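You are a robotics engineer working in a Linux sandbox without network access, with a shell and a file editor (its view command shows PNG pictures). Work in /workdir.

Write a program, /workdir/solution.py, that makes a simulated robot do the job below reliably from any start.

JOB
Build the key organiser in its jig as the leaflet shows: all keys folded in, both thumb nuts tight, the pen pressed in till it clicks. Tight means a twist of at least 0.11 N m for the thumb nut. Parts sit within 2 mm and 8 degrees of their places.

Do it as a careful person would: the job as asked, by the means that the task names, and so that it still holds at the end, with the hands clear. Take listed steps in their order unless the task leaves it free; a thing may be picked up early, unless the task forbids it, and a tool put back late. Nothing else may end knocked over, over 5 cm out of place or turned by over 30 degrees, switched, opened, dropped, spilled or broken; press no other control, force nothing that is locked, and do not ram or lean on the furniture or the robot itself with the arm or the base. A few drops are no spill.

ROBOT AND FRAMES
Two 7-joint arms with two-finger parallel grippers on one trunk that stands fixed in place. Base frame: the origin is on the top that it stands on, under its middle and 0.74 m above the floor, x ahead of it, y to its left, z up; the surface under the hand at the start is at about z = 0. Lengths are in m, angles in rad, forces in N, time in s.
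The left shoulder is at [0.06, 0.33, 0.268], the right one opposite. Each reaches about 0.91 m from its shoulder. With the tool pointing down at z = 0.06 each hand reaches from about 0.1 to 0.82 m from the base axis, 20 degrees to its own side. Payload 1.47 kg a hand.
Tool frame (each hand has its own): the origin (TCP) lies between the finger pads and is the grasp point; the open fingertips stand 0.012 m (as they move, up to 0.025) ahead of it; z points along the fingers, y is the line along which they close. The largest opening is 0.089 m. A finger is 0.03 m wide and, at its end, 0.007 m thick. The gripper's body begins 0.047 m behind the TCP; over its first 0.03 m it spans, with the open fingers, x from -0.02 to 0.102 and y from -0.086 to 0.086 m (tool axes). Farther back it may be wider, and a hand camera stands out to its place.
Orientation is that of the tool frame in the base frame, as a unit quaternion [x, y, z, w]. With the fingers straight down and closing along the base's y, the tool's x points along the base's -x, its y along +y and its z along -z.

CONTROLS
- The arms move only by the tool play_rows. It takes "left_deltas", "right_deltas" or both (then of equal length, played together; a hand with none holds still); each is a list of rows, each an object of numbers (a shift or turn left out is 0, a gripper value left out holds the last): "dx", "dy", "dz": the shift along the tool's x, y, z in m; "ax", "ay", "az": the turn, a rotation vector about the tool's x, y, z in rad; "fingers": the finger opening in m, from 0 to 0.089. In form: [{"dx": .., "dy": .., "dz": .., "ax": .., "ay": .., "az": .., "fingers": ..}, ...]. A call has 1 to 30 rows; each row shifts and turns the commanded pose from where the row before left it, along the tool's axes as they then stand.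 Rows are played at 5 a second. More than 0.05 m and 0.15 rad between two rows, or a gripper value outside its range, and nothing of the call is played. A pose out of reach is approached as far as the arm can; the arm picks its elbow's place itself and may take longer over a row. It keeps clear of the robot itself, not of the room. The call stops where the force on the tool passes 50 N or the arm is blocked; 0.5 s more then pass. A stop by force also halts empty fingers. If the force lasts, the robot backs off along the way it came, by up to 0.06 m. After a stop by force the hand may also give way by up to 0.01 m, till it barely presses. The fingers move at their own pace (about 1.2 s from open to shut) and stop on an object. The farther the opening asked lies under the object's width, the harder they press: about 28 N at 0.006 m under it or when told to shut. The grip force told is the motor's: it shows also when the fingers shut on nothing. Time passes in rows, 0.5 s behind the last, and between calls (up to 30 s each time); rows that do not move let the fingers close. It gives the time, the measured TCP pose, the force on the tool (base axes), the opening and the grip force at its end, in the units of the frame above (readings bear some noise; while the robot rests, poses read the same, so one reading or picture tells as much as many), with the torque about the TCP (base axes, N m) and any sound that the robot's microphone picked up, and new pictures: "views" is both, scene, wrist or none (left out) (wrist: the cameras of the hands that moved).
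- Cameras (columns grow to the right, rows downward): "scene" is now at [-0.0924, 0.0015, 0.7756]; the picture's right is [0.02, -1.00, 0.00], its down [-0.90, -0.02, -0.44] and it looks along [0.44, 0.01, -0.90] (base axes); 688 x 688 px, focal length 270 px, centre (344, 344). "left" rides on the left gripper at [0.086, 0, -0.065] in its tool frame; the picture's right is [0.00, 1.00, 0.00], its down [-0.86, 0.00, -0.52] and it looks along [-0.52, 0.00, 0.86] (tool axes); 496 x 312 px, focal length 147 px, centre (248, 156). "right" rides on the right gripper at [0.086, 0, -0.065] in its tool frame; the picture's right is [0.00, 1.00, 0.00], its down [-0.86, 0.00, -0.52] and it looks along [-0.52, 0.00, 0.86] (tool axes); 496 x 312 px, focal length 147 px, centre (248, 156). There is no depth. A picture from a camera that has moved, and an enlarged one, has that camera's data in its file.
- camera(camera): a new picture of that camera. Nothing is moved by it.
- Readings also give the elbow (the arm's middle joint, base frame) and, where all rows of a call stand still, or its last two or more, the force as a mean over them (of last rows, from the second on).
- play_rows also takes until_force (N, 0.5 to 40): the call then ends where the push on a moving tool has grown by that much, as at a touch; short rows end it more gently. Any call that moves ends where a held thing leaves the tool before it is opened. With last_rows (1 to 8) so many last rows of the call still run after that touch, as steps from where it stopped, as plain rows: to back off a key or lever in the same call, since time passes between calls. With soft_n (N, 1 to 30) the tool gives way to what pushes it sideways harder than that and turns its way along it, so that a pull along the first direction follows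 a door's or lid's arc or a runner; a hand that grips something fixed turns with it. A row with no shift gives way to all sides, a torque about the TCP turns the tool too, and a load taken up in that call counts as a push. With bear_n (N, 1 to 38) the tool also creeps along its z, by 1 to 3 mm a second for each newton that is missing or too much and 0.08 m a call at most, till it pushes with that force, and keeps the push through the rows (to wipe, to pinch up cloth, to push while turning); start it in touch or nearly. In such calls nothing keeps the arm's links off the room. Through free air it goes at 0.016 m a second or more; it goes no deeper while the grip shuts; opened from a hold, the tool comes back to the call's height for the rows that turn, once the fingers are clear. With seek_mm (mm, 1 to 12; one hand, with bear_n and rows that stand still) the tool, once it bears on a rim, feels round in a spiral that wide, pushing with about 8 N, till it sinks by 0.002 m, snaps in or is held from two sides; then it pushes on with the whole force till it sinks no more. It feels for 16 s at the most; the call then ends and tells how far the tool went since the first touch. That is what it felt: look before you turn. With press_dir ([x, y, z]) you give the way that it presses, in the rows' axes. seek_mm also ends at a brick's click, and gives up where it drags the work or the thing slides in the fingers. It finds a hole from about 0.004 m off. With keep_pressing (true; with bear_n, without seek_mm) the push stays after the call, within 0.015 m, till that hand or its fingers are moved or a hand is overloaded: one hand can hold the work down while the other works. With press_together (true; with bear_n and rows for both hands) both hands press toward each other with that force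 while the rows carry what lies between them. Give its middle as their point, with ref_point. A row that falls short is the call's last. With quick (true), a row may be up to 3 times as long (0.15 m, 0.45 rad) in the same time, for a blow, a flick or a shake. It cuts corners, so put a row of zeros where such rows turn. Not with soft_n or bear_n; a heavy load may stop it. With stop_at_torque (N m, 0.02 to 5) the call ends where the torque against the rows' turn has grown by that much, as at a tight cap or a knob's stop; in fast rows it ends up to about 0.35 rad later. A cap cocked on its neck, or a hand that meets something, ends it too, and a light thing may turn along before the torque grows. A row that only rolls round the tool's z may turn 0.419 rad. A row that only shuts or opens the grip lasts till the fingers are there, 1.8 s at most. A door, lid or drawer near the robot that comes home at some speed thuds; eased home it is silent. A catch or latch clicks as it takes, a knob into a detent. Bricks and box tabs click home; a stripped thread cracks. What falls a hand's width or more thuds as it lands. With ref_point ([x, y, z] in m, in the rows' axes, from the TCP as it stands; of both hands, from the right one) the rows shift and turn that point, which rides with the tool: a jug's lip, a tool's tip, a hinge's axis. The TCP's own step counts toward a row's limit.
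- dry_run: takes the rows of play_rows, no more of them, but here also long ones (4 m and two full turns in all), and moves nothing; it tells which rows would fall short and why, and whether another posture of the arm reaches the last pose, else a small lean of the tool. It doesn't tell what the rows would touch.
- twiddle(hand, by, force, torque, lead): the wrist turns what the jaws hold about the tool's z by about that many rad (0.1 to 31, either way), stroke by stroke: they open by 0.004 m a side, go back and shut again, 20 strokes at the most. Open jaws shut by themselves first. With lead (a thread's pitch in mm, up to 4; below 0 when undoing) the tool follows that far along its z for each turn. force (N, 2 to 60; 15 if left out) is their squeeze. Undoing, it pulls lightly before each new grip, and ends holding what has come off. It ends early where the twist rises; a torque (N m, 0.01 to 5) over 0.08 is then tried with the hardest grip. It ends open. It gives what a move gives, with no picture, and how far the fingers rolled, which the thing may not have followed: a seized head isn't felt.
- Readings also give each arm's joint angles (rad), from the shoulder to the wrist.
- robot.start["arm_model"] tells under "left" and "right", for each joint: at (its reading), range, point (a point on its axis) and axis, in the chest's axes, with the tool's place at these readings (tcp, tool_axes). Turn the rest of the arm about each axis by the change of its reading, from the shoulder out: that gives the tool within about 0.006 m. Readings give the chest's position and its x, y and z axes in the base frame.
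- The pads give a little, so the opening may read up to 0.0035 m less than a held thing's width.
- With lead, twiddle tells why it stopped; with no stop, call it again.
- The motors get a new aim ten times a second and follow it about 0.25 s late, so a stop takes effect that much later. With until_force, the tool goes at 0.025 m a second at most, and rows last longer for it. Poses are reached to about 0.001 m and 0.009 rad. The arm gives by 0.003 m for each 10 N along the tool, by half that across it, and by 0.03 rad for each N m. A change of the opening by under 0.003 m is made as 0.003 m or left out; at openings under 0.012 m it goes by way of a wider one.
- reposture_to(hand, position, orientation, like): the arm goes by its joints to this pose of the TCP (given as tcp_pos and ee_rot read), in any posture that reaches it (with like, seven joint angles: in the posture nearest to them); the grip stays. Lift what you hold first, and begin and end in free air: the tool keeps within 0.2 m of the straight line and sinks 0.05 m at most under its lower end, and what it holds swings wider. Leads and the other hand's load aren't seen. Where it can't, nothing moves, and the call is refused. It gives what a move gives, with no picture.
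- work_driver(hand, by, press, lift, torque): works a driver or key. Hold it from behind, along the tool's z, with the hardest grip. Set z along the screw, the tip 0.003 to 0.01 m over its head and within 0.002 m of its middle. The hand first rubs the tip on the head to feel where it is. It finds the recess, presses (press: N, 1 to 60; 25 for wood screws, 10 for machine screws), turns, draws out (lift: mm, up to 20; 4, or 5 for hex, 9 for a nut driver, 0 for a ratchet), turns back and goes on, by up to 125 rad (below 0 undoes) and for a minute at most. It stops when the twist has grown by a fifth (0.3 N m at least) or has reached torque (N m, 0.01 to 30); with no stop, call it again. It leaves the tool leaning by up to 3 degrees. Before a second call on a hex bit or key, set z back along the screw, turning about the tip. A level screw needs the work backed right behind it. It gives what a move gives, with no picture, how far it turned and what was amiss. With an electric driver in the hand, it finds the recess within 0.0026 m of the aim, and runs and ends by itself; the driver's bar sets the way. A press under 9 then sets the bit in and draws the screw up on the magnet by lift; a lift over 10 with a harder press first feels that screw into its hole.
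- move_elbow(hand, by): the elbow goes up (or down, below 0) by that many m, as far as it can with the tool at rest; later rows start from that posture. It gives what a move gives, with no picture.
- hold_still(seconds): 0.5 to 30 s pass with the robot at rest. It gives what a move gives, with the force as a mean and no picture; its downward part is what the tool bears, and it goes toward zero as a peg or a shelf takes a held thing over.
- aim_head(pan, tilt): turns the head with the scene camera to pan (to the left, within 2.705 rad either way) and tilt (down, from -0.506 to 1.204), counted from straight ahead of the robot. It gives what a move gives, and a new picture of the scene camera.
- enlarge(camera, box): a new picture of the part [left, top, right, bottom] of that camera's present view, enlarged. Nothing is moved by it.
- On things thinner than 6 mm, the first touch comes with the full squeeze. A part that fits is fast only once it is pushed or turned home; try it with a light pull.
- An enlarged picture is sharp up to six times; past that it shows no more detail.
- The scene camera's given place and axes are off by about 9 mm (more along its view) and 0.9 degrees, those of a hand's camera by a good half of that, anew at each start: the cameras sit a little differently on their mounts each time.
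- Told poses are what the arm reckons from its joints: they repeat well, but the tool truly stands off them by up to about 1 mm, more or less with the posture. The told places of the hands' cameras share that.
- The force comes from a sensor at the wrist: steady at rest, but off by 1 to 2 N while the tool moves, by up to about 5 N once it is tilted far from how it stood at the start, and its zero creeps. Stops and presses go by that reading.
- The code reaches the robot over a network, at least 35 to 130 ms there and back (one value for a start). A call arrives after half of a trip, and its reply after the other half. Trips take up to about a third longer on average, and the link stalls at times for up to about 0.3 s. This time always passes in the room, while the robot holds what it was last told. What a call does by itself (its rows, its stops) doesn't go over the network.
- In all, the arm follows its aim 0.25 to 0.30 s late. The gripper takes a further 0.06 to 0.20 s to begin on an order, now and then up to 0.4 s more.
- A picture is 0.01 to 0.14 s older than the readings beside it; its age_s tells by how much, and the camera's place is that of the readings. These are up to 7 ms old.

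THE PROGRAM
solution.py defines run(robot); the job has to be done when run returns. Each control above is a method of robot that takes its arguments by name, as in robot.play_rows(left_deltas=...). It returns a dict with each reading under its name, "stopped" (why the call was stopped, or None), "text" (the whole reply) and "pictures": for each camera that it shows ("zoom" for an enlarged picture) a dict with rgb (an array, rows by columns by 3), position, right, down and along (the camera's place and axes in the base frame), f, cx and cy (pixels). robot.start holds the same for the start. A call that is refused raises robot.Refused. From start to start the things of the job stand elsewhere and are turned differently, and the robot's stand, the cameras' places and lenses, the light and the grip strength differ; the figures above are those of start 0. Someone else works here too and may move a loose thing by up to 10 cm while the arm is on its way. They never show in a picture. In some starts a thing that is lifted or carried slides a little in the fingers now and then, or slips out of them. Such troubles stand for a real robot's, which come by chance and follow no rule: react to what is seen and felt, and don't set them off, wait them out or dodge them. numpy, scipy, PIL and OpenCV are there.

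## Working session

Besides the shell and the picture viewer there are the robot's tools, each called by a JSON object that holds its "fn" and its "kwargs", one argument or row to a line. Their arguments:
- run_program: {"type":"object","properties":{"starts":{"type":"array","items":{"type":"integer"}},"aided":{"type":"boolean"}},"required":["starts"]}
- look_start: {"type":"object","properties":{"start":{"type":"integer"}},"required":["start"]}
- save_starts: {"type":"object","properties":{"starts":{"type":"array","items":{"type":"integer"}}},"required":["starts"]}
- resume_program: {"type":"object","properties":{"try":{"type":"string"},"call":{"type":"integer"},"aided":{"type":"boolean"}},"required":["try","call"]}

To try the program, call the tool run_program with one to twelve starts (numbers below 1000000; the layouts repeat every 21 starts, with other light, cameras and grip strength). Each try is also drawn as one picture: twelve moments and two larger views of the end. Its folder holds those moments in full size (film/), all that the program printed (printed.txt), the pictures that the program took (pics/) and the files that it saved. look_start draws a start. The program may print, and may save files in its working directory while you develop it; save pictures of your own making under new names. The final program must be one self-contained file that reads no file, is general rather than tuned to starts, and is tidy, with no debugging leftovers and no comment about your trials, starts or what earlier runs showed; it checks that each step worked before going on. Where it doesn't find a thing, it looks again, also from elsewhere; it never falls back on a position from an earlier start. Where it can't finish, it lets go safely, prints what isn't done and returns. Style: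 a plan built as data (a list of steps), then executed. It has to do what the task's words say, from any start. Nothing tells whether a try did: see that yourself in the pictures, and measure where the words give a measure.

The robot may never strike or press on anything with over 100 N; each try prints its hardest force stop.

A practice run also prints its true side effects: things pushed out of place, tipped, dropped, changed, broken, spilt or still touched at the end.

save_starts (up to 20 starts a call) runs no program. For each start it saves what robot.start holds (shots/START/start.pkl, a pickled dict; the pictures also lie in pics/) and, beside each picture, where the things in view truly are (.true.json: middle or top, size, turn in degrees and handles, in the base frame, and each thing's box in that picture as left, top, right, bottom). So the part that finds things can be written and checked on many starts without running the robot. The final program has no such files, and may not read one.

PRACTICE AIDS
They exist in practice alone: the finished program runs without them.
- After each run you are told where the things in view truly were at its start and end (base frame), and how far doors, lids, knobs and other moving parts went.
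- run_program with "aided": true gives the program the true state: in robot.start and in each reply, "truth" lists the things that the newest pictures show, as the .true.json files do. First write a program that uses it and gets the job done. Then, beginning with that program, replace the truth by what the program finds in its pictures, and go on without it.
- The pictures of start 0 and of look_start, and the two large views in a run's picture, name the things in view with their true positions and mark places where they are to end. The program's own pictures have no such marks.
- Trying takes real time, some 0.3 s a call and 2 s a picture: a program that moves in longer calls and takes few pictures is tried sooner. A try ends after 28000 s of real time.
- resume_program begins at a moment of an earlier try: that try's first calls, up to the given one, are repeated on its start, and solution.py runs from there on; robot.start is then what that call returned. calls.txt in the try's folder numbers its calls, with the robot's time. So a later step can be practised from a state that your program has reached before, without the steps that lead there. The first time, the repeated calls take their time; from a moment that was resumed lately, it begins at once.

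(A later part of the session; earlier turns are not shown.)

```bash
cd /workdir; cat src/a_geom.py src/c_fit.py
```

```text
"""Builds the key organiser in its jig.

The hands' cameras find the jig and the parts by fitting models of them to the pictures. The steps of PLAN, at the end
of this file, are then done in order: each part is looked at from near, taken, seen in the fingers together with the
jig, lowered by feel, and checked in its place. Keys are looked at once more before they are covered. A step that
goes amiss is tried again with what is then seen."""

import itertools
import math
from collections import Counter, namedtuple
from functools import cached_property, lru_cache

import cv2
import numpy as np
from scipy.optimize import least_squares
from scipy.spatial import ConvexHull
from scipy.spatial.transform import Rotation

MM = 0.001
DEG = math.pi / 180
X, Y, Z = np.eye(3)


# ---------------------------------------------------------------- poses

def turn(axis, angle):
    return Rotation.from_rotvec(np.asarray(axis, float) * angle).as_matrix()


def rotvec(matrix):
    return Rotation.from_matrix(matrix).as_rotvec()


def unit(vector):
    vector = np.asarray(vector, float)
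    return vector / np.maximum(np.linalg.norm(vector, axis=-1, keepdims=True), 1e-12)


def pose(position=(0, 0, 0), rotation=None):
    """A 4 x 4 rigid transform."""
    result = np.eye(4)
    result[:3, 3] = position
    if rotation is not None:
        result[:3, :3] = rotation
    return result


def inverse(frame):
    return pose(-frame[:3, :3].T @ frame[:3, 3], frame[:3, :3].T)


def apply(frame, points):
    return np.asarray(points, float) @ frame[:3, :3].T + frame[:3, 3]


def shifted(frame, by):
    """The frame moved along the base's axes."""
    return pose(frame[:3, 3] + by, frame[:3, :3])


def slid(x=0.0, y=0.0, z=0.0):
    return pose((x, y, z))


def spun(axis, angle):
    return pose(rotation=turn(axis, angle))


def yaw_of(frame):
    return math.atan2(frame[1, 0], frame[0, 0])


def tilt_of(frame):
    return math.acos(np.clip(frame[2, 2], -1, 1))


def apart(a, b):
    """Distance and angle between two frames."""
    return np.linalg.norm(a[:3, 3] - b[:3, 3]), np.linalg.norm(rotvec(a[:3, :3].T @ b[:3, :3]))


def about(point, frame):
    """The turn of the frame, made about that point."""
    return pose(point) @ frame @ pose(-np.asarray(point))


def righted(frame):
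    """The frame turned upright by the shortest way."""
    return pose(frame[:3, 3], turn(unit(np.cross(frame[:3, 2], Z)), tilt_of(frame)) @ frame[:3, :3])


def level(position, yaw=0.0):
    return pose(position, turn(Z, yaw))


def on_table(frame):
    """The frame stood level on the table."""
    return level(frame[:3, 3] * (1, 1, 0), yaw_of(frame))


FINGERS_DOWN = spun(Y, math.pi)


# ---------------------------------------------------------------- shapes (given in mm)

def circle(radius, x=0.0, sides=24):
    angles = np.arange(sides) * 2 * math.pi / sides
    return np.c_[x + radius * np.cos(angles), radius * np.sin(angles)]


def oblong(length, width, radius=0.0, x=0.0, y=0.0, steps=4):
    """A rectangle, its corners rounded by radius."""
    corners = []
    for quarter, (sx, sy) in enumerate(((1, 1), (-1, 1), (-1, -1), (1, -1))):
        for angle in np.linspace(0, math.pi / 2, steps + 1 if radius else 1) + quarter * math.pi / 2:
            corners.append((x + sx * (length / 2 - radius) + radius * math.cos(angle),
                            y + sy * (width / 2 - radius) + radius * math.sin(angle)))
    corners = np.array(corners)
    return corners[np.linalg.norm(corners - np.roll(corners, 1, 0), axis=1) > 1e-6]


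def hull_planes(points):
    return np.unique(ConvexHull(points).equations.round(7), axis=0)


class Shape:
    """Convex solids for sight lines and clearances, and points on the edges that a picture shows."""

    def __init__(self, spacing=2.0):
        self.spacing = spacing * MM
        self.solids, self.corners, self.wells = [], [], []
        self.edges = np.zeros((0, 16))

    def solid(self, points):
        points = np.asarray(points, float) * MM
        self.solids.append(hull_planes(points))
        self.corners.append(points)
        return self

    def block(self, outline, low, high):
        """An upright solid whose edges are not looked for."""
        return self.solid([(x, y, z) for x, y in outline for z in (low, high)])

    def prism(self, outline, low, high, paint=1):
        return self.loft([np.c_[outline, np.full(len(outline), z)] for z in (low, high)], paint)

    def loft(self, rings, paint=1):
        """A solid through rings of points that run anticlockwise about the way from the first to the last."""
        self.solid(np.vstack(rings))
        self._trace(np.array(rings) * MM, paint, -1)
        return self

    def well(self, outline, low, high, through=True):
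        """A hole or a pocket in the solid that was added last."""
        rings = np.array([np.c_[outline, np.full(len(outline), z)] for z in (low, high)]) * MM
        self.wells.append((hull_planes(rings.reshape(-1, 3)), low * MM, high * MM, through))
        self._trace(rings, 0, len(self.wells) - 1)
        return self

    def _trace(self, rings, paint, well):
        along = np.roll(rings, -1, 1) - rings
        walls = unit(np.cross(along[:-1], rings[1:] - rings[:-1])) * (-1 if well >= 0 else 1)
        cap = np.tile(unit(np.cross(rings[0], along[0]).sum(0)), (1, rings.shape[1], 1))
        faces = np.concatenate([-cap, walls, cap])
        for k, ring in enumerate(rings):
            lengths = np.linalg.norm(along[k], axis=1)
            marks = np.r_[0, np.cumsum(lengths)]
            count = max(int(marks[-1] / self.spacing), 16 if marks[-1] > 10 * MM else 4)
            for at in (np.arange(count) + 0.37) * marks[-1] / count:
                i = np.searchsorted(marks, at) - 1
                self._edge(ring[i] + along[k, i] * (at - marks[i]) / lengths[i], along[k, i],
                           faces[k, i], faces[k + 1, i], paint, well)
        for k in range(len(rings) - 1 if well < 0 else 0):
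            for i, rise in enumerate(rings[k + 1] - rings[k]):
                count = int(np.linalg.norm(rise) / self.spacing)
                for share in (np.arange(count) + 0.5) / max(count, 1):
                    self._edge(rings[k, i] + rise * share, rise, walls[k, i - 1], walls[k, i], paint, well)

    def _edge(self, point, tangent, face_a, face_b, paint, well):
        sharp = face_a @ face_b < 0.5
        row = np.r_[point, unit(tangent), face_a, face_b, sharp, paint, len(self.solids) - 1, well]
        self.edges = np.vstack([self.edges, row])

    def join(self, other, frame):
        """Adds another shape that stands at frame, which may be turned only about z."""
        back = inverse(frame)
        edges = other.edges.copy()
        edges[:, :12] = (edges[:, :12].reshape(-1, 4, 3) @ frame[:3, :3].T).reshape(-1, 12)
        edges[:, :3] += frame[:3, 3]
        edges[:, 14] += len(self.solids)
        edges[:, 15] += (edges[:, 15] >= 0) * len(self.wells)
        self.edges = np.vstack([self.edges, edges])
        self.solids += [planes @ back for planes in other.solids]
        self.corners += [apply(frame, points) for points in other.corners]
        self.wells += [(planes @ back, low + frame[2, 3], high + frame[2, 3], through)
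                       for planes, low, high, through in other.wells]
        return self

    def only(self, wanted):
        """Keeps just the edge points for which wanted, given their places in mm, is true."""
        self.edges = self.edges[wanted(*self.edges[:, :3].T / MM)]
        return self

    @property
    def points(self):
        return np.vstack(self.corners)

    @property
    def middle(self):
        return (self.points.min(0) + self.points.max(0)) / 2

    @cached_property
    def skin(self):
        """Points along the edges of the solids, some millimetres apart."""
        points = []
        for corners in self.corners:
            hull = ConvexHull(corners)
            for face, (simplex, neighbours) in enumerate(zip(hull.simplices, hull.neighbors)):
                for k, neighbour in enumerate(neighbours):
                    if face < neighbour and hull.equations[face, :3] @ hull.equations[neighbour, :3] < 0.8:
                        a, b = corners[np.delete(simplex, k)]
                        points.append(np.linspace(a, b, int(np.linalg.norm(b - a) / (4 * MM)) + 2))
        points = np.vstack(points)
        return points[np.unique((points / (1.5 * MM)).round(), axis=0, return_index=True)[1]]

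    def distance(self, points):
        """A lower bound of the points' distances from the shape; below zero inside it."""
        return np.min([(points @ planes[:, :3].T + planes[:, 3]).max(-1) for planes in self.solids], axis=0)

    def hides(self, points, eye, owners=None):
        """Which of the points lie behind the shape as seen from eye, all in the shape's own frame."""
        hidden = np.zeros(len(points), bool)
        for index, planes in enumerate(self.solids):
            start = points @ planes[:, :3].T + planes[:, 3] + 0.1 * MM
            rate = planes[:, :3] @ eye + planes[:, 3] - start
            crossing = -start / np.where(np.abs(rate) < 1e-12, 1e-12, rate)
            behind = np.where(rate < 0, crossing, 0).max(1).clip(0) < np.where(rate >= 0, crossing, 1).min(1)
            hidden |= behind if owners is None else behind & (owners != index)
        return hidden

    def outline(self, eye):
        """Indices of the edge points that face eye, and which of them lie on the silhouette."""
        points, sight = self.edges[:, :3], eye - self.edges[:, :3]
        front_a = (self.edges[:, 6:9] * sight).sum(1) > 0
        front_b = (self.edges[:, 9:12] * sight).sum(1) > 0
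        rim = front_a != front_b
        seen = rim | (front_a & (self.edges[:, 12] > 0))
        for index, (planes, low, high, through) in enumerate(self.wells):
            mine = np.flatnonzero(self.edges[:, 15] == index)
            mouth = high if eye[2] > high else low
            deep = np.abs(points[mine, 2] - mouth) > 1e-6
            leave = points[mine] + sight[mine] * ((mouth - points[mine, 2]) / sight[mine, 2])[:, None]
            clear = (leave @ planes[:, :3].T + planes[:, 3]).max(1) < 1e-6
            seen[mine] = (~deep | clear) & (eye[2] > high or (through and eye[2] < low))
            if through and (leave[deep] @ planes[:, :3].T + planes[:, 3]).max(1).min() < 1e-6:
                reach = points[mine] + sight[mine] * ((low + high - mouth - points[mine, 2]) / sight[mine, 2])[:, None]
                rim[mine] &= (reach @ planes[:, :3].T + planes[:, 3]).max(1) < 1e-6
            else:
                rim[mine] = False
        seen = np.flatnonzero(seen)
        if len(self.solids) > 1:
            seen = seen[~self.hides(points[seen], eye, self.edges[seen, 14])]
        return seen, rim[seen]


# ---------------------------------------------------------------- pictures and model fitting

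class View:
    """A picture, the pose of its camera (x right, y down, z along) and what stands in front of it."""

    def __init__(self, rgb, camera, focal, centre, screens=()):
        self.rgb, self.camera, self.focal = rgb, camera, focal
        self.centre = np.asarray(centre, float) - 0.5
        self.screens = list(screens)
        self.size = np.array(rgb.shape[1::-1])

    def project(self, points):
        local = (np.asarray(points) - self.camera[:3, 3]) @ self.camera[:3, :3]
        depth = np.maximum(local[..., 2:], 1e-3)
        return self.centre + self.focal * local[..., :2] / depth, depth[..., 0]

    def on_level(self, pixels, height):
        """Where the sight lines of the pixels meet a level plane."""
        flat = (np.asarray(pixels, float) - self.centre) / self.focal
        rays = np.concatenate([flat, np.ones_like(flat[..., :1])], -1) @ self.camera[:3, :3].T
        return self.camera[:3, 3] + rays * (height - self.camera[2, 3]) / np.minimum(rays[..., 2:], -1e-3)

    def shows(self, points, others=(), border=3):
        """Which points lie in the picture and behind nothing known."""
        pixels = self.project(points)[0]
        seen = ((pixels > border) & (pixels < self.size - 1 - border)).all(1)
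        for shape, frame in self.screens + list(others):
            back = inverse(frame)
            seen[seen] = ~shape.hides(apply(back, points[seen]), apply(back, self.camera[:3, 3]))
        return seen

    def from_above(self, centre, radius, pitch):
        """The square round centre as a camera at the same place would see it looking straight down."""
        eye, size = self.camera[:3, 3], int(2 * radius / pitch)
        plan = View(np.empty((size, size, 0)), pose(eye, turn(X, math.pi)), (eye[2] - centre[2]) / pitch,
                    size / 2 + (eye - centre)[:2] * (1, -1) / pitch, self.screens)
        pixels = self.project(plan.on_level(np.dstack(np.meshgrid(*[np.arange(size)] * 2)), centre[2]))[0]
        finer = pitch * self.focal / np.linalg.norm(centre - eye)
        plan.rgb = sample(cv2.GaussianBlur(self.tone, (0, 0), max(0.35 * finer, 0.3)), pixels)
        plan.open = sample(self.open, pixels, cv2.BORDER_CONSTANT)
        return plan

    def seen_from(self, frame):
        """The same picture with its places given in the frame's own axes."""
        back = inverse(frame)
        return View(self.rgb, back @ self.camera, self.focal, self.centre + 0.5,
                    [(shape, back @ each) for shape, each in self.screens])

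    @cached_property
    def tone(self):
        return cv2.GaussianBlur(self.rgb.astype(np.float32), (0, 0), 0.6)

    @cached_property
    def open(self):
        """One where the picture is not covered by a screen, a half along the screens' outline, else zero."""
        mask = np.ones(self.size[::-1], np.float32)
        for shape, frame in self.screens:
            for corners in shape.corners:
                pixels, depth = self.project(apply(frame, corners))
                if depth.min() > 20 * MM:
                    cv2.fillConvexPoly(mask, cv2.convexHull(pixels.round().astype(np.int32)), 0)
        return (cv2.erode(mask, np.ones((9, 9))) + cv2.dilate(mask, np.ones((9, 9)))) / 2

    @lru_cache(maxsize=20)
    def cues(self, paint, blur):
        """Two layers for the direction of any edge, as a doubled angle, and two for the way out of the paint."""
        if blur:
            return cv2.GaussianBlur(self.cues(paint, 0), (0, 0), blur) * np.float32(blur)
        root = np.sqrt(self.tone + 20)
        colour = 2 * root - root.mean(2, keepdims=True)
        (dx, px), (dy, py) = ([cv2.Sobel(layer, -1, *way, scale=1 / 8) for layer in (colour, paint(self.tone))]
                              for way in ((1, 0), (0, 1)))
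        edge = np.dstack([(dx * dx - dy * dy).mean(2), 2 * (dx * dy).mean(2)])
        edge /= (dx * dx + dy * dy).mean(2, keepdims=True) + 0.4 ** 2
        outward = -np.dstack([px, py]) / (np.hypot(px, py)[..., None] + 0.12)
        return (np.dstack([edge, outward]) * (self.open[..., None] > 0.9)).astype(np.float32)


def sample(image, pixels, border=cv2.BORDER_REPLICATE):
    grid = pixels.reshape(-1, pixels.shape[-2], 2).astype(np.float32)
    return cv2.remap(image, grid, None, cv2.INTER_LINEAR, borderMode=border).reshape(pixels.shape[:-1] + image.shape[2:])


Trace = namedtuple("Trace", "index rim points pixels normals slopes scale")


def trace(shape, frame, view, others=(), screened=True):
    """The shape's visible edge points in a view, their outward normals there, and how they follow the pose."""
    eye = view.camera[:3, 3]
    index, rim = shape.outline(apply(inverse(frame), eye))
    points = apply(frame, shape.edges[index, :3])
    if screened:
        keep = view.shows(points, others)
        keep[keep] = view.open[tuple(view.project(points[keep])[0].round().astype(int).T[::-1])] != 0.5
        index, rim, points = index[keep], rim[keep], points[keep]
    edges = shape.edges[index]
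    pixels, depth = view.project(points)
    across = unit(np.cross(edges[:, 3:6] @ frame[:3, :3].T, points - eye))
    outward = (edges[:, 6:9] + edges[:, 9:12]) @ frame[:3, :3].T
    across *= np.where((across * outward).sum(1) < 0, -1, 1)[:, None]
    flat = across @ view.camera[:3, :2]
    scale = view.focal / depth / np.linalg.norm(flat, axis=1)
    slopes = np.c_[across, np.cross(points - frame[:3, 3], across)] * scale[:, None]
    return Trace(index, rim, points, pixels, unit(flat), slopes, view.focal / depth)


def uncrowded(found, gap):
    """Leaves out the inner edges that run within gap pixels of the silhouette."""
    keep = np.ones(len(found.index), bool)
    if found.rim.any() and not found.rim.all():
        away = found.pixels[~found.rim, None] - found.pixels[found.rim]
        nearest = (away ** 2).sum(2).argmin(1)
        away = away[np.arange(len(nearest)), nearest]
        keep[~found.rim] = np.abs((away * found.normals[found.rim][nearest]).sum(1)) > gap
    return Trace(*(column[keep] for column in found))


def contrasts(view, found, reach):
    """Edge strength along each normal, every half pixel out to reach."""
    steps = np.arange(-2 * reach - 1, 2 * reach + 2) * 0.5
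    line = found.pixels[:, None] + steps[:, None] * found.normals[:, None]
    side = found.normals[:, None, ::-1] * (1, -1)
    profile = sum(sample(view.tone, line + side * k) for k in (-1.2, 0, 1.2)) / 3
    change = profile[:, 2:] - profile[:, :-2]
    light = (profile[:, 2:] + profile[:, :-2]).mean(2) / 2
    grey = change.mean(2, keepdims=True)
    strength = np.sqrt(grey[..., 0] ** 2 + 3 * ((change - grey) ** 2).mean(2))
    return steps[1:-1], strength * 12 / np.sqrt(light + 25)


def peaks(steps, strength, most=4):
    """The offsets and strengths of each row's strongest local maxima."""
    before, here, after = strength[:, :-2], strength[:, 1:-1], strength[:, 2:]
    height = np.where((here > before) & (here >= after), here, 0)
    offset = steps[1:-1] + 0.25 * ((after - before) / np.maximum(2 * here - before - after, 1e-6)).clip(-1, 1)
    best = np.argsort(-height, axis=1)[:, :most]
    return np.take_along_axis(offset, best, 1), np.take_along_axis(height, best, 1)


def nudged(frame, step):
    return pose(frame[:3, 3] + step[:3], turn(step[3:], 1.0) @ frame[:3, :3])


FREE = np.array([30 * MM] * 3 + [30 * DEG] * 3)
FLAT = np.array([30 * MM] * 2 + [0.5 * MM] + [0.15 * DEG] * 2 + [30 * DEG])


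def refine(shape, frame, views, widths=(3.0, 1.5, 0.8, 0.6), others=(), prior=None, slack=FREE):
    """Pulls a pose onto the edges in the views; widths are the rounds' catch ranges in pixels."""
    prior = frame if prior is None else prior
    for width in widths:
        slopes, offsets, weights = [], [], []
        for view in views:
            found = uncrowded(trace(shape, frame, view, others), 1.5 + 2.5 * width)
            if len(found.index) >= 4:
                offset, height = peaks(*contrasts(view, found, math.ceil(2.5 * width) + 1))
                slopes.append(found.slopes)
                offsets.append(offset)
                weights.append(height ** 2 / (height ** 2 + 8 ** 2) * np.sqrt(height / 20))
        if not slopes:
            break
        slopes, offsets, weights = np.vstack(slopes), np.vstack(offsets), np.vstack(weights)
        drift, step = offset_of(frame, prior), np.zeros(6)
        for _ in range(6):
            miss = offsets - (slopes @ step)[:, None]
            belief = weights * np.exp(-0.5 * (miss / width) ** 2)
            belief /= (belief.sum(1, keepdims=True) + 0.15) * (2 * width) ** 2
            step = np.linalg.solve(slopes.T @ (slopes * belief.sum(1)[:, None]) + np.diag(slack ** -2.0),
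                                   slopes.T @ (belief * offsets).sum(1) - drift / slack ** 2)
        frame = nudged(frame, step)
    return frame


def support(shape, frame, views, others=()):
    """How well the views' edges bear a pose out, from 0 to 1."""
    marks = []
    for view in views:
        found = uncrowded(trace(shape, frame, view, others), 2.5)
        if len(found.index) >= 4:
            offset, height = peaks(*contrasts(view, found, 3))
            marks.append((height ** 2 / (height ** 2 + 6 ** 2) * np.exp(-0.5 * (offset / 0.7) ** 2)).max(1))
    marks = np.concatenate(marks) if marks else np.zeros(0)
    return marks.sum() / (len(marks) + 5)


def tracked(shape, frame, views, doubt, others=(), slack=None):
    """The best fit from many starts within doubt of the frame, with its support less a price for the distance."""
    fits = []
    for step in np.random.default_rng(0).normal(size=(40, 6)) * doubt * np.linspace(0, 1.3, 40)[:, None]:
        start = nudged(frame, step)
        fit = refine(shape, start, views, (4, 2.5, 1.5, 0.8, 0.6), others, start, doubt if slack is None else slack)
        price = 0.008 * ((offset_of(fit, frame) / doubt) ** 2).sum()
        fits.append((support(shape, fit, views, others) - price, fit))
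    return max(fits, key=lambda each: each[0])


SLIPPED = np.array([4 * MM, 0.6 * MM, 1.5 * MM, 1.5 * DEG, 5 * DEG, 3 * DEG])


def gripped(shape, grip, pinched, view):
    """The support and the pose of a shape that the fingers pinch at that point of it, from a view in the tool's axes.

    One picture tells its bearing well and its distance poorly. Things slide along the fingers, not across them,
    so the distance is that at which the pinched point keeps its x, unless the picture speaks clearly against it."""
    widths, sight = (4, 2.5, 1.5, 0.8, 0.6), apply(grip, pinched) - view.camera[:3, 3]
    slack = np.array([5 * MM, 0.4 * MM, 0.5 * MM, 1.5 * DEG, 3 * DEG, 4 * DEG])
    seen = refine(shape, grip, [view], widths, slack=slack * (1, 1, 0.16, 1, 1, 1))
    if support(shape, seen, [view]) < 0.55:
        seen = max(seen, tracked(shape, grip, [view], SLIPPED, slack=slack)[1], key=lambda each: support(shape, each, [view]))
    drift = (apply(seen, pinched) - apply(grip, pinched))[0]
    kept = shifted(seen, (np.clip(drift, -0.4 * MM, 0.4 * MM) - drift) * sight / sight[0])
    kept = refine(shape, kept, [view], widths[2:], slack=slack * (0.02, 1, 1, 1, 1, 1))
    merits = [support(shape, each, [view]) for each in (kept, seen)]
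    return max(merits), seen if merits[1] > merits[0] + 0.2 else kept


def offset_of(frame, origin):
    """The step that leads from origin to frame."""
    return np.r_[frame[:3, 3] - origin[:3, 3], rotvec(frame[:3, :3] @ origin[:3, :3].T)]


def calibration(sightings):
    """The turn and shift of a camera on its tool under which its sightings agree.

    Each is a view, a shape, its pose as fitted there, and whether it rides on the tool or lies on the table.
    What lies on the table is one and the same thing."""
    weights = []
    for view, shape, frame, rides in sightings:
        slopes = trace(shape, frame, view, screened=not rides).slopes
        doubt = np.repeat((0.1 * MM, 0.4 * DEG) if rides else (0.25 * MM, 0.1 * DEG), 3)
        weights.append(np.linalg.inv(np.linalg.cholesky(9 * np.linalg.inv(slopes.T @ slopes) + np.diag(doubt ** 2))))
    lying = next((frame for _, _, frame, rides in sightings if not rides), np.eye(4))

    def misses(guess):
        change, place = nudged(np.eye(4), guess[:6]), level(lying[:3, 3] * (1, 1, 0) + guess[6:9], yaw_of(lying) + guess[9])
        terms = [weight @ offset_of(view.tool @ change @ inverse(view.tool) @ frame, view.tool if rides else place)
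                 for weight, (view, _, frame, rides) in zip(weights, sightings)]
        return np.concatenate(terms + [guess[3:6] / DEG, [guess[8] / (0.7 * MM)], guess[6:]])

    return nudged(np.eye(4), least_squares(misses, np.zeros(10), x_scale=MM).x[:6])


def cue_weights(normals, painted):
    """What each layer of the cues counts for on an edge with this outward normal."""
    x, y = normals[..., 0], normals[..., 1]
    return np.stack([x * x - y * y, 2 * x * y, x * painted, y * painted], -1)


def silhouette_marks(shape, positions, rotations, view, paint, blur):
    """How well the silhouette and the holes' mouths fit the view's blurred cues, for many poses at once."""
    edges = shape.edges[::1 + len(shape.edges) // 300].astype(np.float32)
    to_camera = (view.camera[:3, :3].T @ rotations).astype(np.float32)
    origin = ((positions - view.camera[:3, 3]) @ view.camera[:3, :3]).astype(np.float32)
    eyes = -(origin[:, None] @ to_camera)[:, 0]
    front_a, front_b = (eyes @ faces.T > (faces * edges[:, :3]).sum(1) for faces in (edges[:, 6:9], edges[:, 9:12]))
    mouths = np.where(np.abs(edges[:, 8]) > 0.9, front_a, front_b)
    which, index = np.nonzero(np.where(edges[:, 15] < 0, front_a != front_b, mouths))
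    points, tangents, outward = ((to_camera @ vectors.T)[which, :, index]
                                 for vectors in (edges[:, :3], edges[:, 3:6], edges[:, 6:9] + edges[:, 9:12]))
    points += origin[which]
    across = np.cross(tangents, points)
    normals = unit(across[:, :2]) * np.sign((across * outward).sum(1))[:, None]
    pixels = view.centre + view.focal * points[:, :2] / np.maximum(points[:, 2:], 1e-3)
    pixels = np.resize(pixels, (len(pixels) // 1000 + 1, 1000, 2))
    cues = sample(view.cues(paint, blur), pixels, cv2.BORDER_CONSTANT).reshape(-1, 4)[:len(index)]
    marks = (cues * cue_weights(normals, edges[index, 13] == 1)).sum(1)
    return np.bincount(which, marks, len(positions)) / (np.bincount(which, minlength=len(positions)) + 1)


def search(shape, paint, frames, views, spread, blurs=(2.5, 1.8, 1.2, 0.8, 0.6), crowd=240):
    """The best pose near the frames, by a crowd of trial poses that closes in; blurs are in mm.

    The spread is that of shifts along and turns about the base axes."""
    dice = np.random.default_rng(0)
    middle = shape.points.mean(0)
    places, rotations = np.array([apply(frame, middle) for frame in frames]), np.array(frames)[:, :3, :3]
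    for step, blur in enumerate(np.repeat(blurs, 2)):
        parents = np.arange(crowd * (1 if step else 3)) % len(places)
        moves = dice.normal(size=(len(parents), 6)) * spread * 0.72 ** step * dice.uniform(0.2, 1, (len(parents), 1))
        moves[:len(places)] = 0
        places = places[parents] + moves[:, :3]
        rotations = Rotation.from_rotvec(moves[:, 3:]).as_matrix() @ rotations[parents]
        marks = 0
        for view in views:
            pixels = blur * MM * view.focal / view.project(places[0])[1]
            marks = marks + silhouette_marks(shape, places - rotations @ middle, rotations, view, paint,
                                             1.5 ** round(math.log(max(pixels, 1), 1.5)))
        best = np.argsort(-marks)[:12]
        places, rotations = places[best], rotations[best]
    return pose(places[0] - rotations[0] @ middle, rotations[0])


def propose(kind, rotations, view, centre, radius, most):
    """Likely poses of a kind of thing that rests round centre, by sliding its silhouettes over the view from above."""
    middle = kind.shape.points.mean(0)
    reach = np.linalg.norm(kind.shape.points - middle, axis=1).max()
    places = [centre + Z * ((middle - kind.shape.points) @ rotation[2]).max() for rotation in rotations]
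    plan = view.from_above(places[0], radius + reach, kind.pitch * MM)
    size, pad = plan.size[0], int(3 * reach / MM / kind.pitch)
    weights = cue_weights(np.tile(circle(1, sides=16), (2, 1)), np.arange(32) >= 16).astype(np.float32)
    maps = np.pad(np.tensordot(weights, plan.cues(kind.paint, 1.2), (1, 2)), ((0, 0), (pad, pad), (pad, pad)))
    best, which = np.zeros((size, size), np.float32), np.zeros((size, size), int)
    for index, (rotation, place) in enumerate(zip(rotations, places)):
        found = trace(kind.shape, pose(place - rotation @ middle, rotation), plan, screened=False)
        rim = np.flatnonzero(found.rim)[::1 + found.rim.sum() // 90]
        offsets = (found.pixels[rim] - plan.project(place)[0]).round().astype(int).clip(-pad, pad) + pad
        layers = np.round(np.arctan2(*found.normals[rim].T[::-1]) * 8 / math.pi).astype(int) % 16
        marks = np.zeros_like(best)
        for (x, y), layer in zip(offsets, layers + 16 * (kind.shape.edges[found.index[rim], 13] == 1)):
            marks += maps[layer, y:y + size, x:x + size]
        marks /= len(rim)
        which[marks > best] = index
        best = np.maximum(best, marks)
    apart_by = 2 * int(0.4 * min(reach, 25 * MM) / MM / kind.pitch) + 1
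    rows, columns = np.nonzero((best == cv2.dilate(best, np.ones((apart_by, apart_by)))) & (best > 0.1))
    proposals = []
    for k in np.argsort(-best[rows, columns])[:most]:
        index = which[rows[k], columns[k]]
        rotation, place = rotations[index], plan.on_level((columns[k], rows[k]), places[index][2])
        proposals.append((best[rows[k], columns[k]], pose(place - rotation @ middle, rotation)))
    return proposals
```

```bash
cd /workdir; cat runs/042_start62/printed.txt | cut -c1-200 | head -70; sed -n 30,215p runs/042_start62/calls.txt | cut -c1-220 | grep -v "enlarge\|hold_still"
```

```text
the post scale slipped out of the fingers
the right hand did not get to its goal: None
the left hand did not get to its goal: None
the right hand did not get to its goal: None
the left hand did not get to its goal: None
the left hand did not get to its goal: stopped in row 2 (left hand): the force on the tool passed its limit at 50 N (the readings are from after the stop); the commanded pose is now the measured one
the left hand did not get to its goal: None
the fingers did not close on the post scale as they should
the fingers did not close on the post scale as they should
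done: lay the post scale in the jig's pocket
done: put a brass key on its post
done: put a brass key on its post
done: have both brass keys folded in
the fingers did not close on the liner as they should
the fingers met something on their way to the liner
the fingers met something on their way to the liner
the fingers met something on their way to the liner
the fingers met something on their way to the liner
the fingers met something on their way to the liner
the fingers met something on their way to the liner
the fingers met something on their way to the liner
the fingers met something on their way to the liner
the fingers met something on their way to the liner
the fingers met something on their way to the liner
the fingers met something on their way to the liner
the fingers met something on their way to the liner
the fingers met something on their way to the liner
NOT DONE: put the liner on the posts
NOT DONE: put a steel key on its post
NOT DONE: put a steel key on its post
NOT DONE: put a spacer ring on its post
NOT DONE: put a spacer ring on its post
NOT DONE: have both steel keys folded in
NOT DONE: put the pen scale on the posts, slot up
NOT DONE: screw a thumb nut on tight
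NOT DONE: screw a thumb nut on tight
NOT DONE: press the pen in till it clicks
33 63.0 s reposture_to
34 63.1 s dry_run
35 64.8 s play_rows
39 67.2 s play_rows
43 69.6 s play_rows
44 72.6 s play_rows
45 74.2 s play_rows
46 75.6 s play_rows
47 76.9 s play_rows
48 78.1 s play_rows
49 79.5 s reposture_to
53 84.7 s reposture_to
57 109.6 s reposture_to
58 111.7 s reposture_to
59 114.4 s reposture_to
60 114.5 s dry_run
61 117.2 s play_rows
65 119.6 s play_rows
69 122.0 s play_rows
70 130.0 s play_rows
71 137.1 s play_rows
72 139.0 s reposture_to
73 140.7 s reposture_to
74 142.6 s reposture_to
75 147.2 s reposture_to
76 147.4 s dry_run
77 149.0 s play_rows
81 151.4 s play_rows
85 153.8 s play_rows
86 162.2 s play_rows
87 169.5 s play_rows
88 171.6 s reposture_to
89 173.5 s reposture_to
90 176.0 s reposture_to
91 178.9 s reposture_to
92 179.0 s dry_run
96 182.2 s play_rows
100 184.6 s play_rows
101 202.6 s play_rows
102 211.3 s play_rows
103 213.6 s reposture_to
104 215.6 s reposture_to
105 217.4 s reposture_to
106 219.7 s reposture_to
107 219.8 s dry_run
111 222.2 s play_rows
115 224.6 s play_rows
116 241.7 s play_rows
117 249.0 s play_rows
118 251.4 s reposture_to
119 253.5 s reposture_to
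120 253.7 s dry_run
124 256.2 s play_rows
128 258.6 s play_rows
129 266.7 s play_rows
130 273.3 s play_rows
131 276.0 s reposture_to
132 279.0 s reposture_to
133 279.1 s dry_run
136 281.4 s play_rows
139 283.7 s play_rows
140 296.2 s play_rows
141 307.1 s play_rows
142 308.9 s reposture_to
143 311.1 s reposture_to
144 314.0 s reposture_to
145 315.4 s reposture_to
146 315.6 s dry_run
149 318.6 s play_rows
152 320.9 s play_rows
153 334.7 s play_rows
154 336.7 s play_rows
155 339.0 s play_rows
156 340.0 s play_rows
157 341.1 s play_rows
158 344.9 s reposture_to
159 346.9 s reposture_to
160 347.8 s play_rows
161 348.6 s play_rows
165 351.0 s play_rows
171 355.8 s play_rows
172 357.4 s play_rows
173 358.6 s play_rows
174 359.9 s play_rows
175 360.7 s play_rows
176 363.4 s reposture_to
177 364.6 s reposture_to
178 366.5 s reposture_to
179 367.4 s play_rows
180 368.2 s play_rows
184 370.6 s play_rows
190 375.4 s play_rows
191 377.1 s play_rows
192 378.3 s play_rows
193 379.5 s play_rows
194 380.4 s play_rows
195 382.9 s reposture_to
196 384.8 s reposture_to
197 384.9 s dry_run
198 386.0 s play_rows
199 387.2 s play_rows
200 388.5 s play_rows
201 389.5 s play_rows
202 390.5 s play_rows
203 393.0 s reposture_to
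204 394.9 s reposture_to
205 395.0 s dry_run
206 396.3 s play_rows
210 398.7 s play_rows
214 401.1 s play_rows
215 403.4 s play_rows
```

```bash
cd /workdir; cat dev/hooks.py; cat dev/build.py; cat dev/kin.py | head -80; cat /tmp/t1.py; ls dev; ls runs/042_start62
```

```text
# dev only: records every reply, can replay a recording, prints diagnostics
import pickle, time, traceback, os, zlib
np.set_printoptions(precision=2, suppress=True, linewidth=200)
REPLAY = None  # (path, number of calls)
import faulthandler, builtins
LOG = open('log.txt', 'w', buffering=1); faulthandler.enable(LOG)
def print(*a):
    if a[:1] != ('done:',): builtins.print(*a, file=LOG)
U6 = np.array([MM] * 3 + [DEG] * 3)
class Tape:
    def __init__(s, robot, old=None, upto=0):
        s.robot, s.log, s.old, s.upto = robot, [], old, upto
        s.Refused = robot.Refused
        s.start = old['start'] if old else robot.start
        s.truth = []
    def __getattr__(s, name):
        def f(**a):
            n = len(s.log)
            if s.old and n < s.upto:
                nm, _, r = s.old['log'][n]
                if nm != name: raise SystemExit(f'replay differs at call {n + 1}: {nm} vs {name}')
            else:
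                try: r = getattr(s.robot, name)(**a)
                except s.Refused as e: r = str(e)
            s.log.append((name, a, r))
            if isinstance(r, str): print(f'  #{n + 1} {name} refused: {r[:200]}'); raise s.Refused(r)
            if r.get('truth'): s.truth = r['truth']
            if r.get('stopped') and 'until_force' not in a: print(f'  #{n + 1} {name} stopped: {r["stopped"][:110]}')
            if name == 'twiddle': print(f'  #{n + 1} twiddle', {k: v for k, v in a.items() if k != 'hand'}, r['time_s'], np.array(r[a['hand'] + '_tcp_pos']) * 1000, r[a['hand'] + '_ft_force'], r[a['hand'] + '_ft_torque'], r[a['hand'] + '_finger_gap'], [l[:230] for l in r['text'].split('\n') if not l.startswith(('left_', 'right_', 'chest', 'head', 'time_s', 'truth'))])
            if name not in ('dry_run', 'twiddle', 'enlarge'):
                odd = [l[:200] for l in r['text'].split('\n') if not l.startswith(('left_', 'right_', 'chest', 'head', 'time_s', 'truth', 'stopped', 'left joints', 'right joints'))]
                odd = [l for l in odd if not l.startswith(('stopped in row', 'hardest press', 'stops so far'))]
                if odd: print(f'  #{n + 1} {name} says', odd)
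            return r
        return f
TAPE = None
def wrap(cls, name, after):
    f = getattr(cls, name)
    def g(*a, **k):
        r = f(*a, **k); after(r, *a, **k); return r
    setattr(cls, name, g)
def no(): return f' #{len(TAPE.log)}'
def brief(t): return f'{t.kind.name[:7]} {t.merit:.2f} {(t.centre * 1000).round().astype(int).tolist()} t{tilt_of(t.frame) / DEG:.0f}'
def near_truth(t):
    ts = [e for e in TAPE.truth if t.kind.name.split()[0] in e['name']]
    e = min(ts, key=lambda e: np.linalg.norm(t.centre - e['centre']), default=None)
    return '' if e is None else f"err {(t.centre - e['centre']) / MM} t{e['tilt']} y{e['yaw']}"
wrap(Scene, 'find_fixtures', lambda r, s: print(no(), 'fixtures', [brief(t) for t in [s.jig] + s.boards + s.mover.standing]))
wrap(Scene, 'take_stock', lambda r, s, c, kinds, v: print(no(), 'stock', [brief(t) for t in s.loose if t.kind in kinds]))
wrap(Scene, 'confirm', lambda r, s, arm, t: print(no(), 'confirm', arm.name, brief(t), round(yaw_of(t.frame) / DEG), near_truth(t)))
wrap(Builder, 'go_over', lambda r, s, *a: print(no(), 'over', r[0].name, {FIT: 'fit', PASS: 'pass', LAY: 'lay'}[r[1].use], f'cost {r[1].cost:.1f} w{r[1].hold.width / MM:.0f} lean{math.acos(min(1, -r[1].tool[2, 2])) / DEG:.0f}', 'floor' * bool(r[1].on_floor), r[0].joints))
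wrap(Builder, 'close_on', lambda r, s, arm, t, o: print(no(), f'closed gap {arm.gap / MM:.1f} bite {bite(o.hold) / MM:.1f} grip-plan', (offset_of(t.grip, inverse(o.hold.tool)) / U6)[:3]))
def _lies(r, t, seat):
    f = __import__('sys')._getframe(2)
    if 'merits' in f.f_locals: print(no(), 'lies', r, np.round(f.f_locals['merits'], 2), offset_of(t.kind.tidy(t.frame), t.kind.tidy(seat)) / U6)
_la = lies_at
def lies_at(t, seat):
    r = _la(t, seat); _lies(r, t, seat); return r
wrap(Scene, 'is_seated', lambda r, s, t, v: print(no(), 'seated', r, near_truth(t)))
wrap(Scene, 'unbook', lambda r, s, t, seen: print(no(), 'unbooked', brief(seen), near_truth(seen)))
wrap(Arm, 'bear', lambda r, arm, f, gap=None, **o: gap is None and print(no(), 'bore', f, o, arm.tool[:3, 3] / MM, arm.force, arm.held and near_truth(arm.held)))
wrap(Builder, 'lay_down', lambda r, s, arm: print(no(), 'laid', brief(s.scene.loose[-1])))
wrap(Builder, 'hand_over', lambda r, s, arm: print(no(), 'handed over'))
_sh = Builder.sight_held
def sight_held(s, arm, view):
    before = arm.held.grip; _sh(s, arm, view)
    print(no(), 'held', offset_of(arm.held.grip, before) / U6, f'{support(arm.held.shape, arm.held.frame, [view]):.2f} gap {arm.gap / MM:.1f}', near_truth(arm.held))
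Builder.sight_held = sight_held
_sj = Scene.sight_jig
def sight_jig(s, view):
    before = s.jig.frame; r = _sj(s, view)
    print(no(), 'jig', r, offset_of(s.jig.frame, before) / U6, f'z{s.jig.frame[2, 3] / MM:.1f} sup {support(JIG, s.jig.frame, [view], s.screens()):.2f}',
          *(('posts', (inverse(s.jig.frame) @ s.base)[:2, 3] / MM, round(yaw_of(inverse(s.jig.frame) @ s.base) / DEG, 2)) if s.built and r else ()))
    return r
Scene.sight_jig = sight_jig
wrap(Builder, 'lower', lambda r, s, arm, step, *a: print(no(), f'lowered to {r:.1f} of {step.entry:.1f} F', arm.force, 'off', (inverse(s.scene.base @ step.seat) @ arm.held.frame)[:2, 3] / MM, f't={TAPE.log[-1][2]["time_s"]}', near_truth(arm.held)))
KINDS = {k.name: k for k in (A_LEAFLET, A_BOARD, A_JIG) + BRASS_SET + STEEL_SET}
STATES = []
def pack(t): return dict(kind=t.kind.name, frame=t.frame, merit=t.merit, seat=getattr(t, 'seat', None), shape='B' if t.shape is BRASS_BOARD else 'S' if t.shape is STEEL_BOARD else None)
def unpack(d):
    t = Thing(KINDS[d['kind']], d['frame'], d['merit']); t.seat = d['seat']
    if d['shape']: t.shape = dict(B=BRASS_BOARD, S=STEEL_BOARD)[d['shape']]
    return t
_do = Builder.do
def do(s, step):
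    c = s.scene; n = next(i for i, e in enumerate(PLAN) if e is step)
    if n < SKIP[0]: return True
    print('STEP', n)
    STATES.append(dict(step=n, call=len(TAPE.log) + SKIP[1], mounts=[a.mount for a in s.arms], aims=[a.aim for a in s.arms], jig=pack(c.jig), base=c.base, sides=s.mover.sides,
                       **{k: [pack(t) for t in v] for k, v in dict(boards=c.boards, loose=c.loose, built=c.built, standing=s.mover.standing).items()}))
    return _do(s, step)
Builder.do = do
SKIP = [0, 0]
def restore(c, st):
    for a, m, aim in zip(c.arms, st['mounts'], st['aims']): a.mount, a.aim = m, aim; a.read(TAPE.robot.start)
    c.jig, c.base, c.mover.sides = unpack(st['jig']), st['base'], st['sides']
    c.boards, c.loose, c.built, c.mover.standing = ([unpack(d) for d in st[k]] for k in ('boards', 'loose', 'built', 'standing'))
    for b in c.boards: c.homes.update(dict.fromkeys(BRASS_SET if b.shape is BRASS_BOARD else STEEL_SET, b))
    for t in c.built: c.wanted[t.kind] -= 1
VIEWS = []; BUILDER = []
wrap(Builder, '__init__', lambda r, s, *a: BUILDER.append(s))
def _rec(v, arm, *a):
    h, c = arm.held, BUILDER[0].scene; f = __import__('sys')._getframe(2)
    VIEWS.append(dict(call=len(TAPE.log), arm=arm.name, gap=arm.gap, why=f.f_code.co_name, held=h and h.kind.name, grip=h and h.grip.copy(), built=[(t.kind.name, t.seat) for t in c.built],
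                      jig=c.jig and c.jig.frame.copy(), base=c.base, focal=v.focal, centre=v.centre + .5, tool=v.tool, thing=pack(f.f_locals['thing']) if f.f_locals.get('thing') else None, loose=[pack(t) for t in c.loose]))
wrap(Arm, 'snap', _rec)
RESUME = None
_run = run
def run(robot):
    global TAPE
    TAPE = Tape(robot)
    if RESUME:
        TAPE.start, st = pickle.loads(zlib.decompress(RESUME))
        for p in TAPE.start['pictures'].values(): p['rgb'] = np.zeros(p['rgb'], 'u1')
        SKIP[:] = st['step'], st['call']; Scene.survey = lambda c: restore(c, st)
    t = time.process_time()
    try: _run(TAPE)
    except BaseException: print(traceback.format_exc()[-1500:])
    finally:
        builtins.print('END', *open('log.txt').read().splitlines()[-1:])
        print('rss', __import__('resource').getrusage(0).ru_maxrss >> 10, 'calls', len(TAPE.log), 'cpu', round(time.process_time() - t), 'time', next((r['time_s'] for _, _, r in TAPE.log[::-1] if 'time_s' in r and not isinstance(r, str)), 0))
        for nm, a, r in TAPE.log:
            if nm == 'enlarge' and not isinstance(r, str): r['pictures']['zoom']['rgb'] = None
        start = dict(TAPE.start); start['pictures'] = {k: dict(p, rgb=p['rgb'].shape) for k, p in start['pictures'].items()}
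        pickle.dump(dict(start=start, log=TAPE.log, states=STATES, views=VIEWS, mounts={a.name: a.mount for a in BUILDER[0].arms}), open('tape.pkl', 'wb'))
import sys,glob,pickle,zlib
# python3 dev/build.py [hooks.py ...] [RUN_startS:STEP] : concatenates src into solution.py; RUN:STEP embeds the state for resume_program
files=sorted(glob.glob('/workdir/src/*.py'))
text=''.join(open(f).read() for f in files)
for extra in sys.argv[1:]:
    if ':' in extra:
        run,step=extra.split(':'); T=pickle.load(open(f'/workdir/runs/{run}/tape.pkl','rb'))
        st=[s for s in T['states'] if s['step']==int(step)][0]
        text+=f'\nRESUME = {zlib.compress(pickle.dumps((T["start"],st)))!r}\n'; print('resume',run,'call',st['call'])
    else: text+='\n\n'+open(extra).read()
open('/workdir/solution.py','w').write(text)
compile(text,'solution.py','exec'); print(len(text.splitlines()),'lines')
# kinematic stand-in for the robot: planning tests without pictures
exec(open('/workdir/dev/tape.py').read())
import copy
def unpack(d):
    t=Thing(KINDS[d['kind']],d['frame'].copy(),d['merit']); t.seat=d['seat']
    if d['shape']: t.shape=dict(B=BRASS_BOARD,S=STEEL_BOARD)[d['shape']]
    return t
class Kin:
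    class Refused(Exception): pass
    def __init__(s,start,reply=None):
        s.start=dict(start); s.start['pictures']={k:dict(p,rgb=np.zeros(p['rgb'] if isinstance(p['rgb'],tuple) else p['rgb'].shape,'u1')) for k,p in start['pictures'].items()}
        s.r=dict(reply or start); s.n=0; s.low=9
    def attach(s,b):
        s.b=b; s.arm={a.name:a for a in b.arms}
        for a in b.arms: a.read(s.r); a.aim=a.tool
    def put(s,h,tool,j):
        s.r=dict(s.r); s.r.update({h+'_tcp_pos':tool[:3,3].tolist(),h+'_ee_rot':quaternion(tool),h+'_joint angles':list(j),'stopped':None,'text':''}); s.n+=1; return s.r
    def reposture_to(s,hand,position,orientation,like): return s.put(hand,pose(position,Rotation.from_quat(orientation).as_matrix()),like)
    def walk(s,a):
        h='left' if 'left_deltas' in a else 'right'; arm=s.arm[h]; t=pose(s.r[h+'_tcp_pos'],Rotation.from_quat(s.r[h+'_ee_rot']).as_matrix()); j=np.array([s.r[h+'_joint angles']]); ok=True; gap=None
        for row in a[h+'_deltas']:
            t=t@pose([row.get(c,0) for c in('dx','dy','dz')],turn([row.get(c,0) for c in('ax','ay','az')],1)); gap=row.get('fingers',gap)
        j,re=arm.chain.solve(t[None],j)
        return h,t,j[0],bool(re[0]),gap
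    def dry_run(s,**a): return dict(text='' if s.walk(a)[3] else 'short')
    def play_rows(s,**a):
        h,t,j,ok,gap=s.walk(a)
        if not ok: s.short=getattr(s,'short',0)+1
        r=s.put(h,t,j)
        if gap is not None: r[h+'_finger_gap']=gap or getattr(s,'width',0)
        return r
    def hold_still(s,**a): return dict(s.r,stopped=None)
def builder_at(T,step,call=None):
    st=[x for x in T['states'] if x['step']==step][0]; call=call or st['call']
    reply=next(r for nm,a,r in T['log'][:call][::-1] if nm not in('enlarge','dry_run') and not isinstance(r,str))
    k=Kin(T['start'],reply); b=Builder(k,PLAN); k.attach(b); c=b.scene
    for a,m in zip(c.arms,st['mounts']): a.mount=m
    c.jig,c.base,c.mover.sides=unpack(st['jig']),st['base'],st['sides']
    c.boards,c.loose,c.built,c.mover.standing=([unpack(d) for d in st[x]] for x in('boards','loose','built','standing'))
    for bd in c.boards: c.homes.update(dict.fromkeys(BRASS_SET if bd.shape is BRASS_BOARD else STEEL_SET,bd))
    for t in c.built: c.wanted[t.kind]-=1
    return b,k
def brief(t): return f'{t.kind.name[:7]} {t.merit:.2f} {(t.centre * 1000).round().astype(int).tolist()} t{tilt_of(t.frame) / DEG:.0f} y{yaw_of(t.frame)/DEG:.0f}'
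def why(b,arm,chain):
    goals=np.array([chain]); out=[]
    for tw in TWISTS:
        j=arm.chain.seeds(goals[:,0],tw); row=[]
        for s in range(len(chain)):
            j,re=arm.chain.solve(goals[:,s],j); row.append((int(re[0]),(b.mover.rooms(arm,j)[0,1:]*1000).round().tolist()))
        out.append(row[-1])
    return out
import pickle,sys,numpy as np
np.set_printoptions(precision=2,suppress=True,linewidth=200)
T=pickle.load(open(f'/workdir/runs/{sys.argv[1]}/tape.pkl','rb'))
for a,b in [map(int,x.split('-')) for x in sys.argv[2:]]:
  for i in range(a-1,b):
    n,k,r=T['log'][i]
    if n!='play_rows' or isinstance(r,str): continue
    h='left' if 'left_deltas' in k else 'right'
    print(i+1,h,len(k[h+'_deltas']),{x:v for x,v in k.items() if 'delt' not in x and x!='press_dir'},[q.get('fingers') for q in k[h+'_deltas'] if 'fingers' in q],np.array(r[h+'_tcp_pos'])*1000,r[h+'_finger_gap'],r[h+'_ft_force'],r[h+'_ft_torque'],str(r['stopped'])[:70])
  print()
all.py
ba.py
build.py
chk.py
data.py
det.py
final_031.py
final_037.py
final_042.py
hooks.py
inject.py
inject2.py
kin.py
lg
lib0.py
m1.py
m2.py
m3.py
meas.py
mk_held.py
mont.py
p_base.py
p_floor.py
p_survey.py
pics_at.py
probe.py
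rect0.py
replay.py
src_037
sub.py
t_all.py
t_conf.py
t_held.py
t_jig.py
t_low.py
t_pass.py
t_pen.py
t_seat.py
tape.py
tr
calls.txt
film
film.png
pics
printed.txt
solution.py
```

{"fn": "save_starts", "kwargs": {
  "starts": [62]
}}

```text
shots/62: start.pkl, pics/000_scene.true.json, pics/000_right.true.json, pics/000_left.true.json
```

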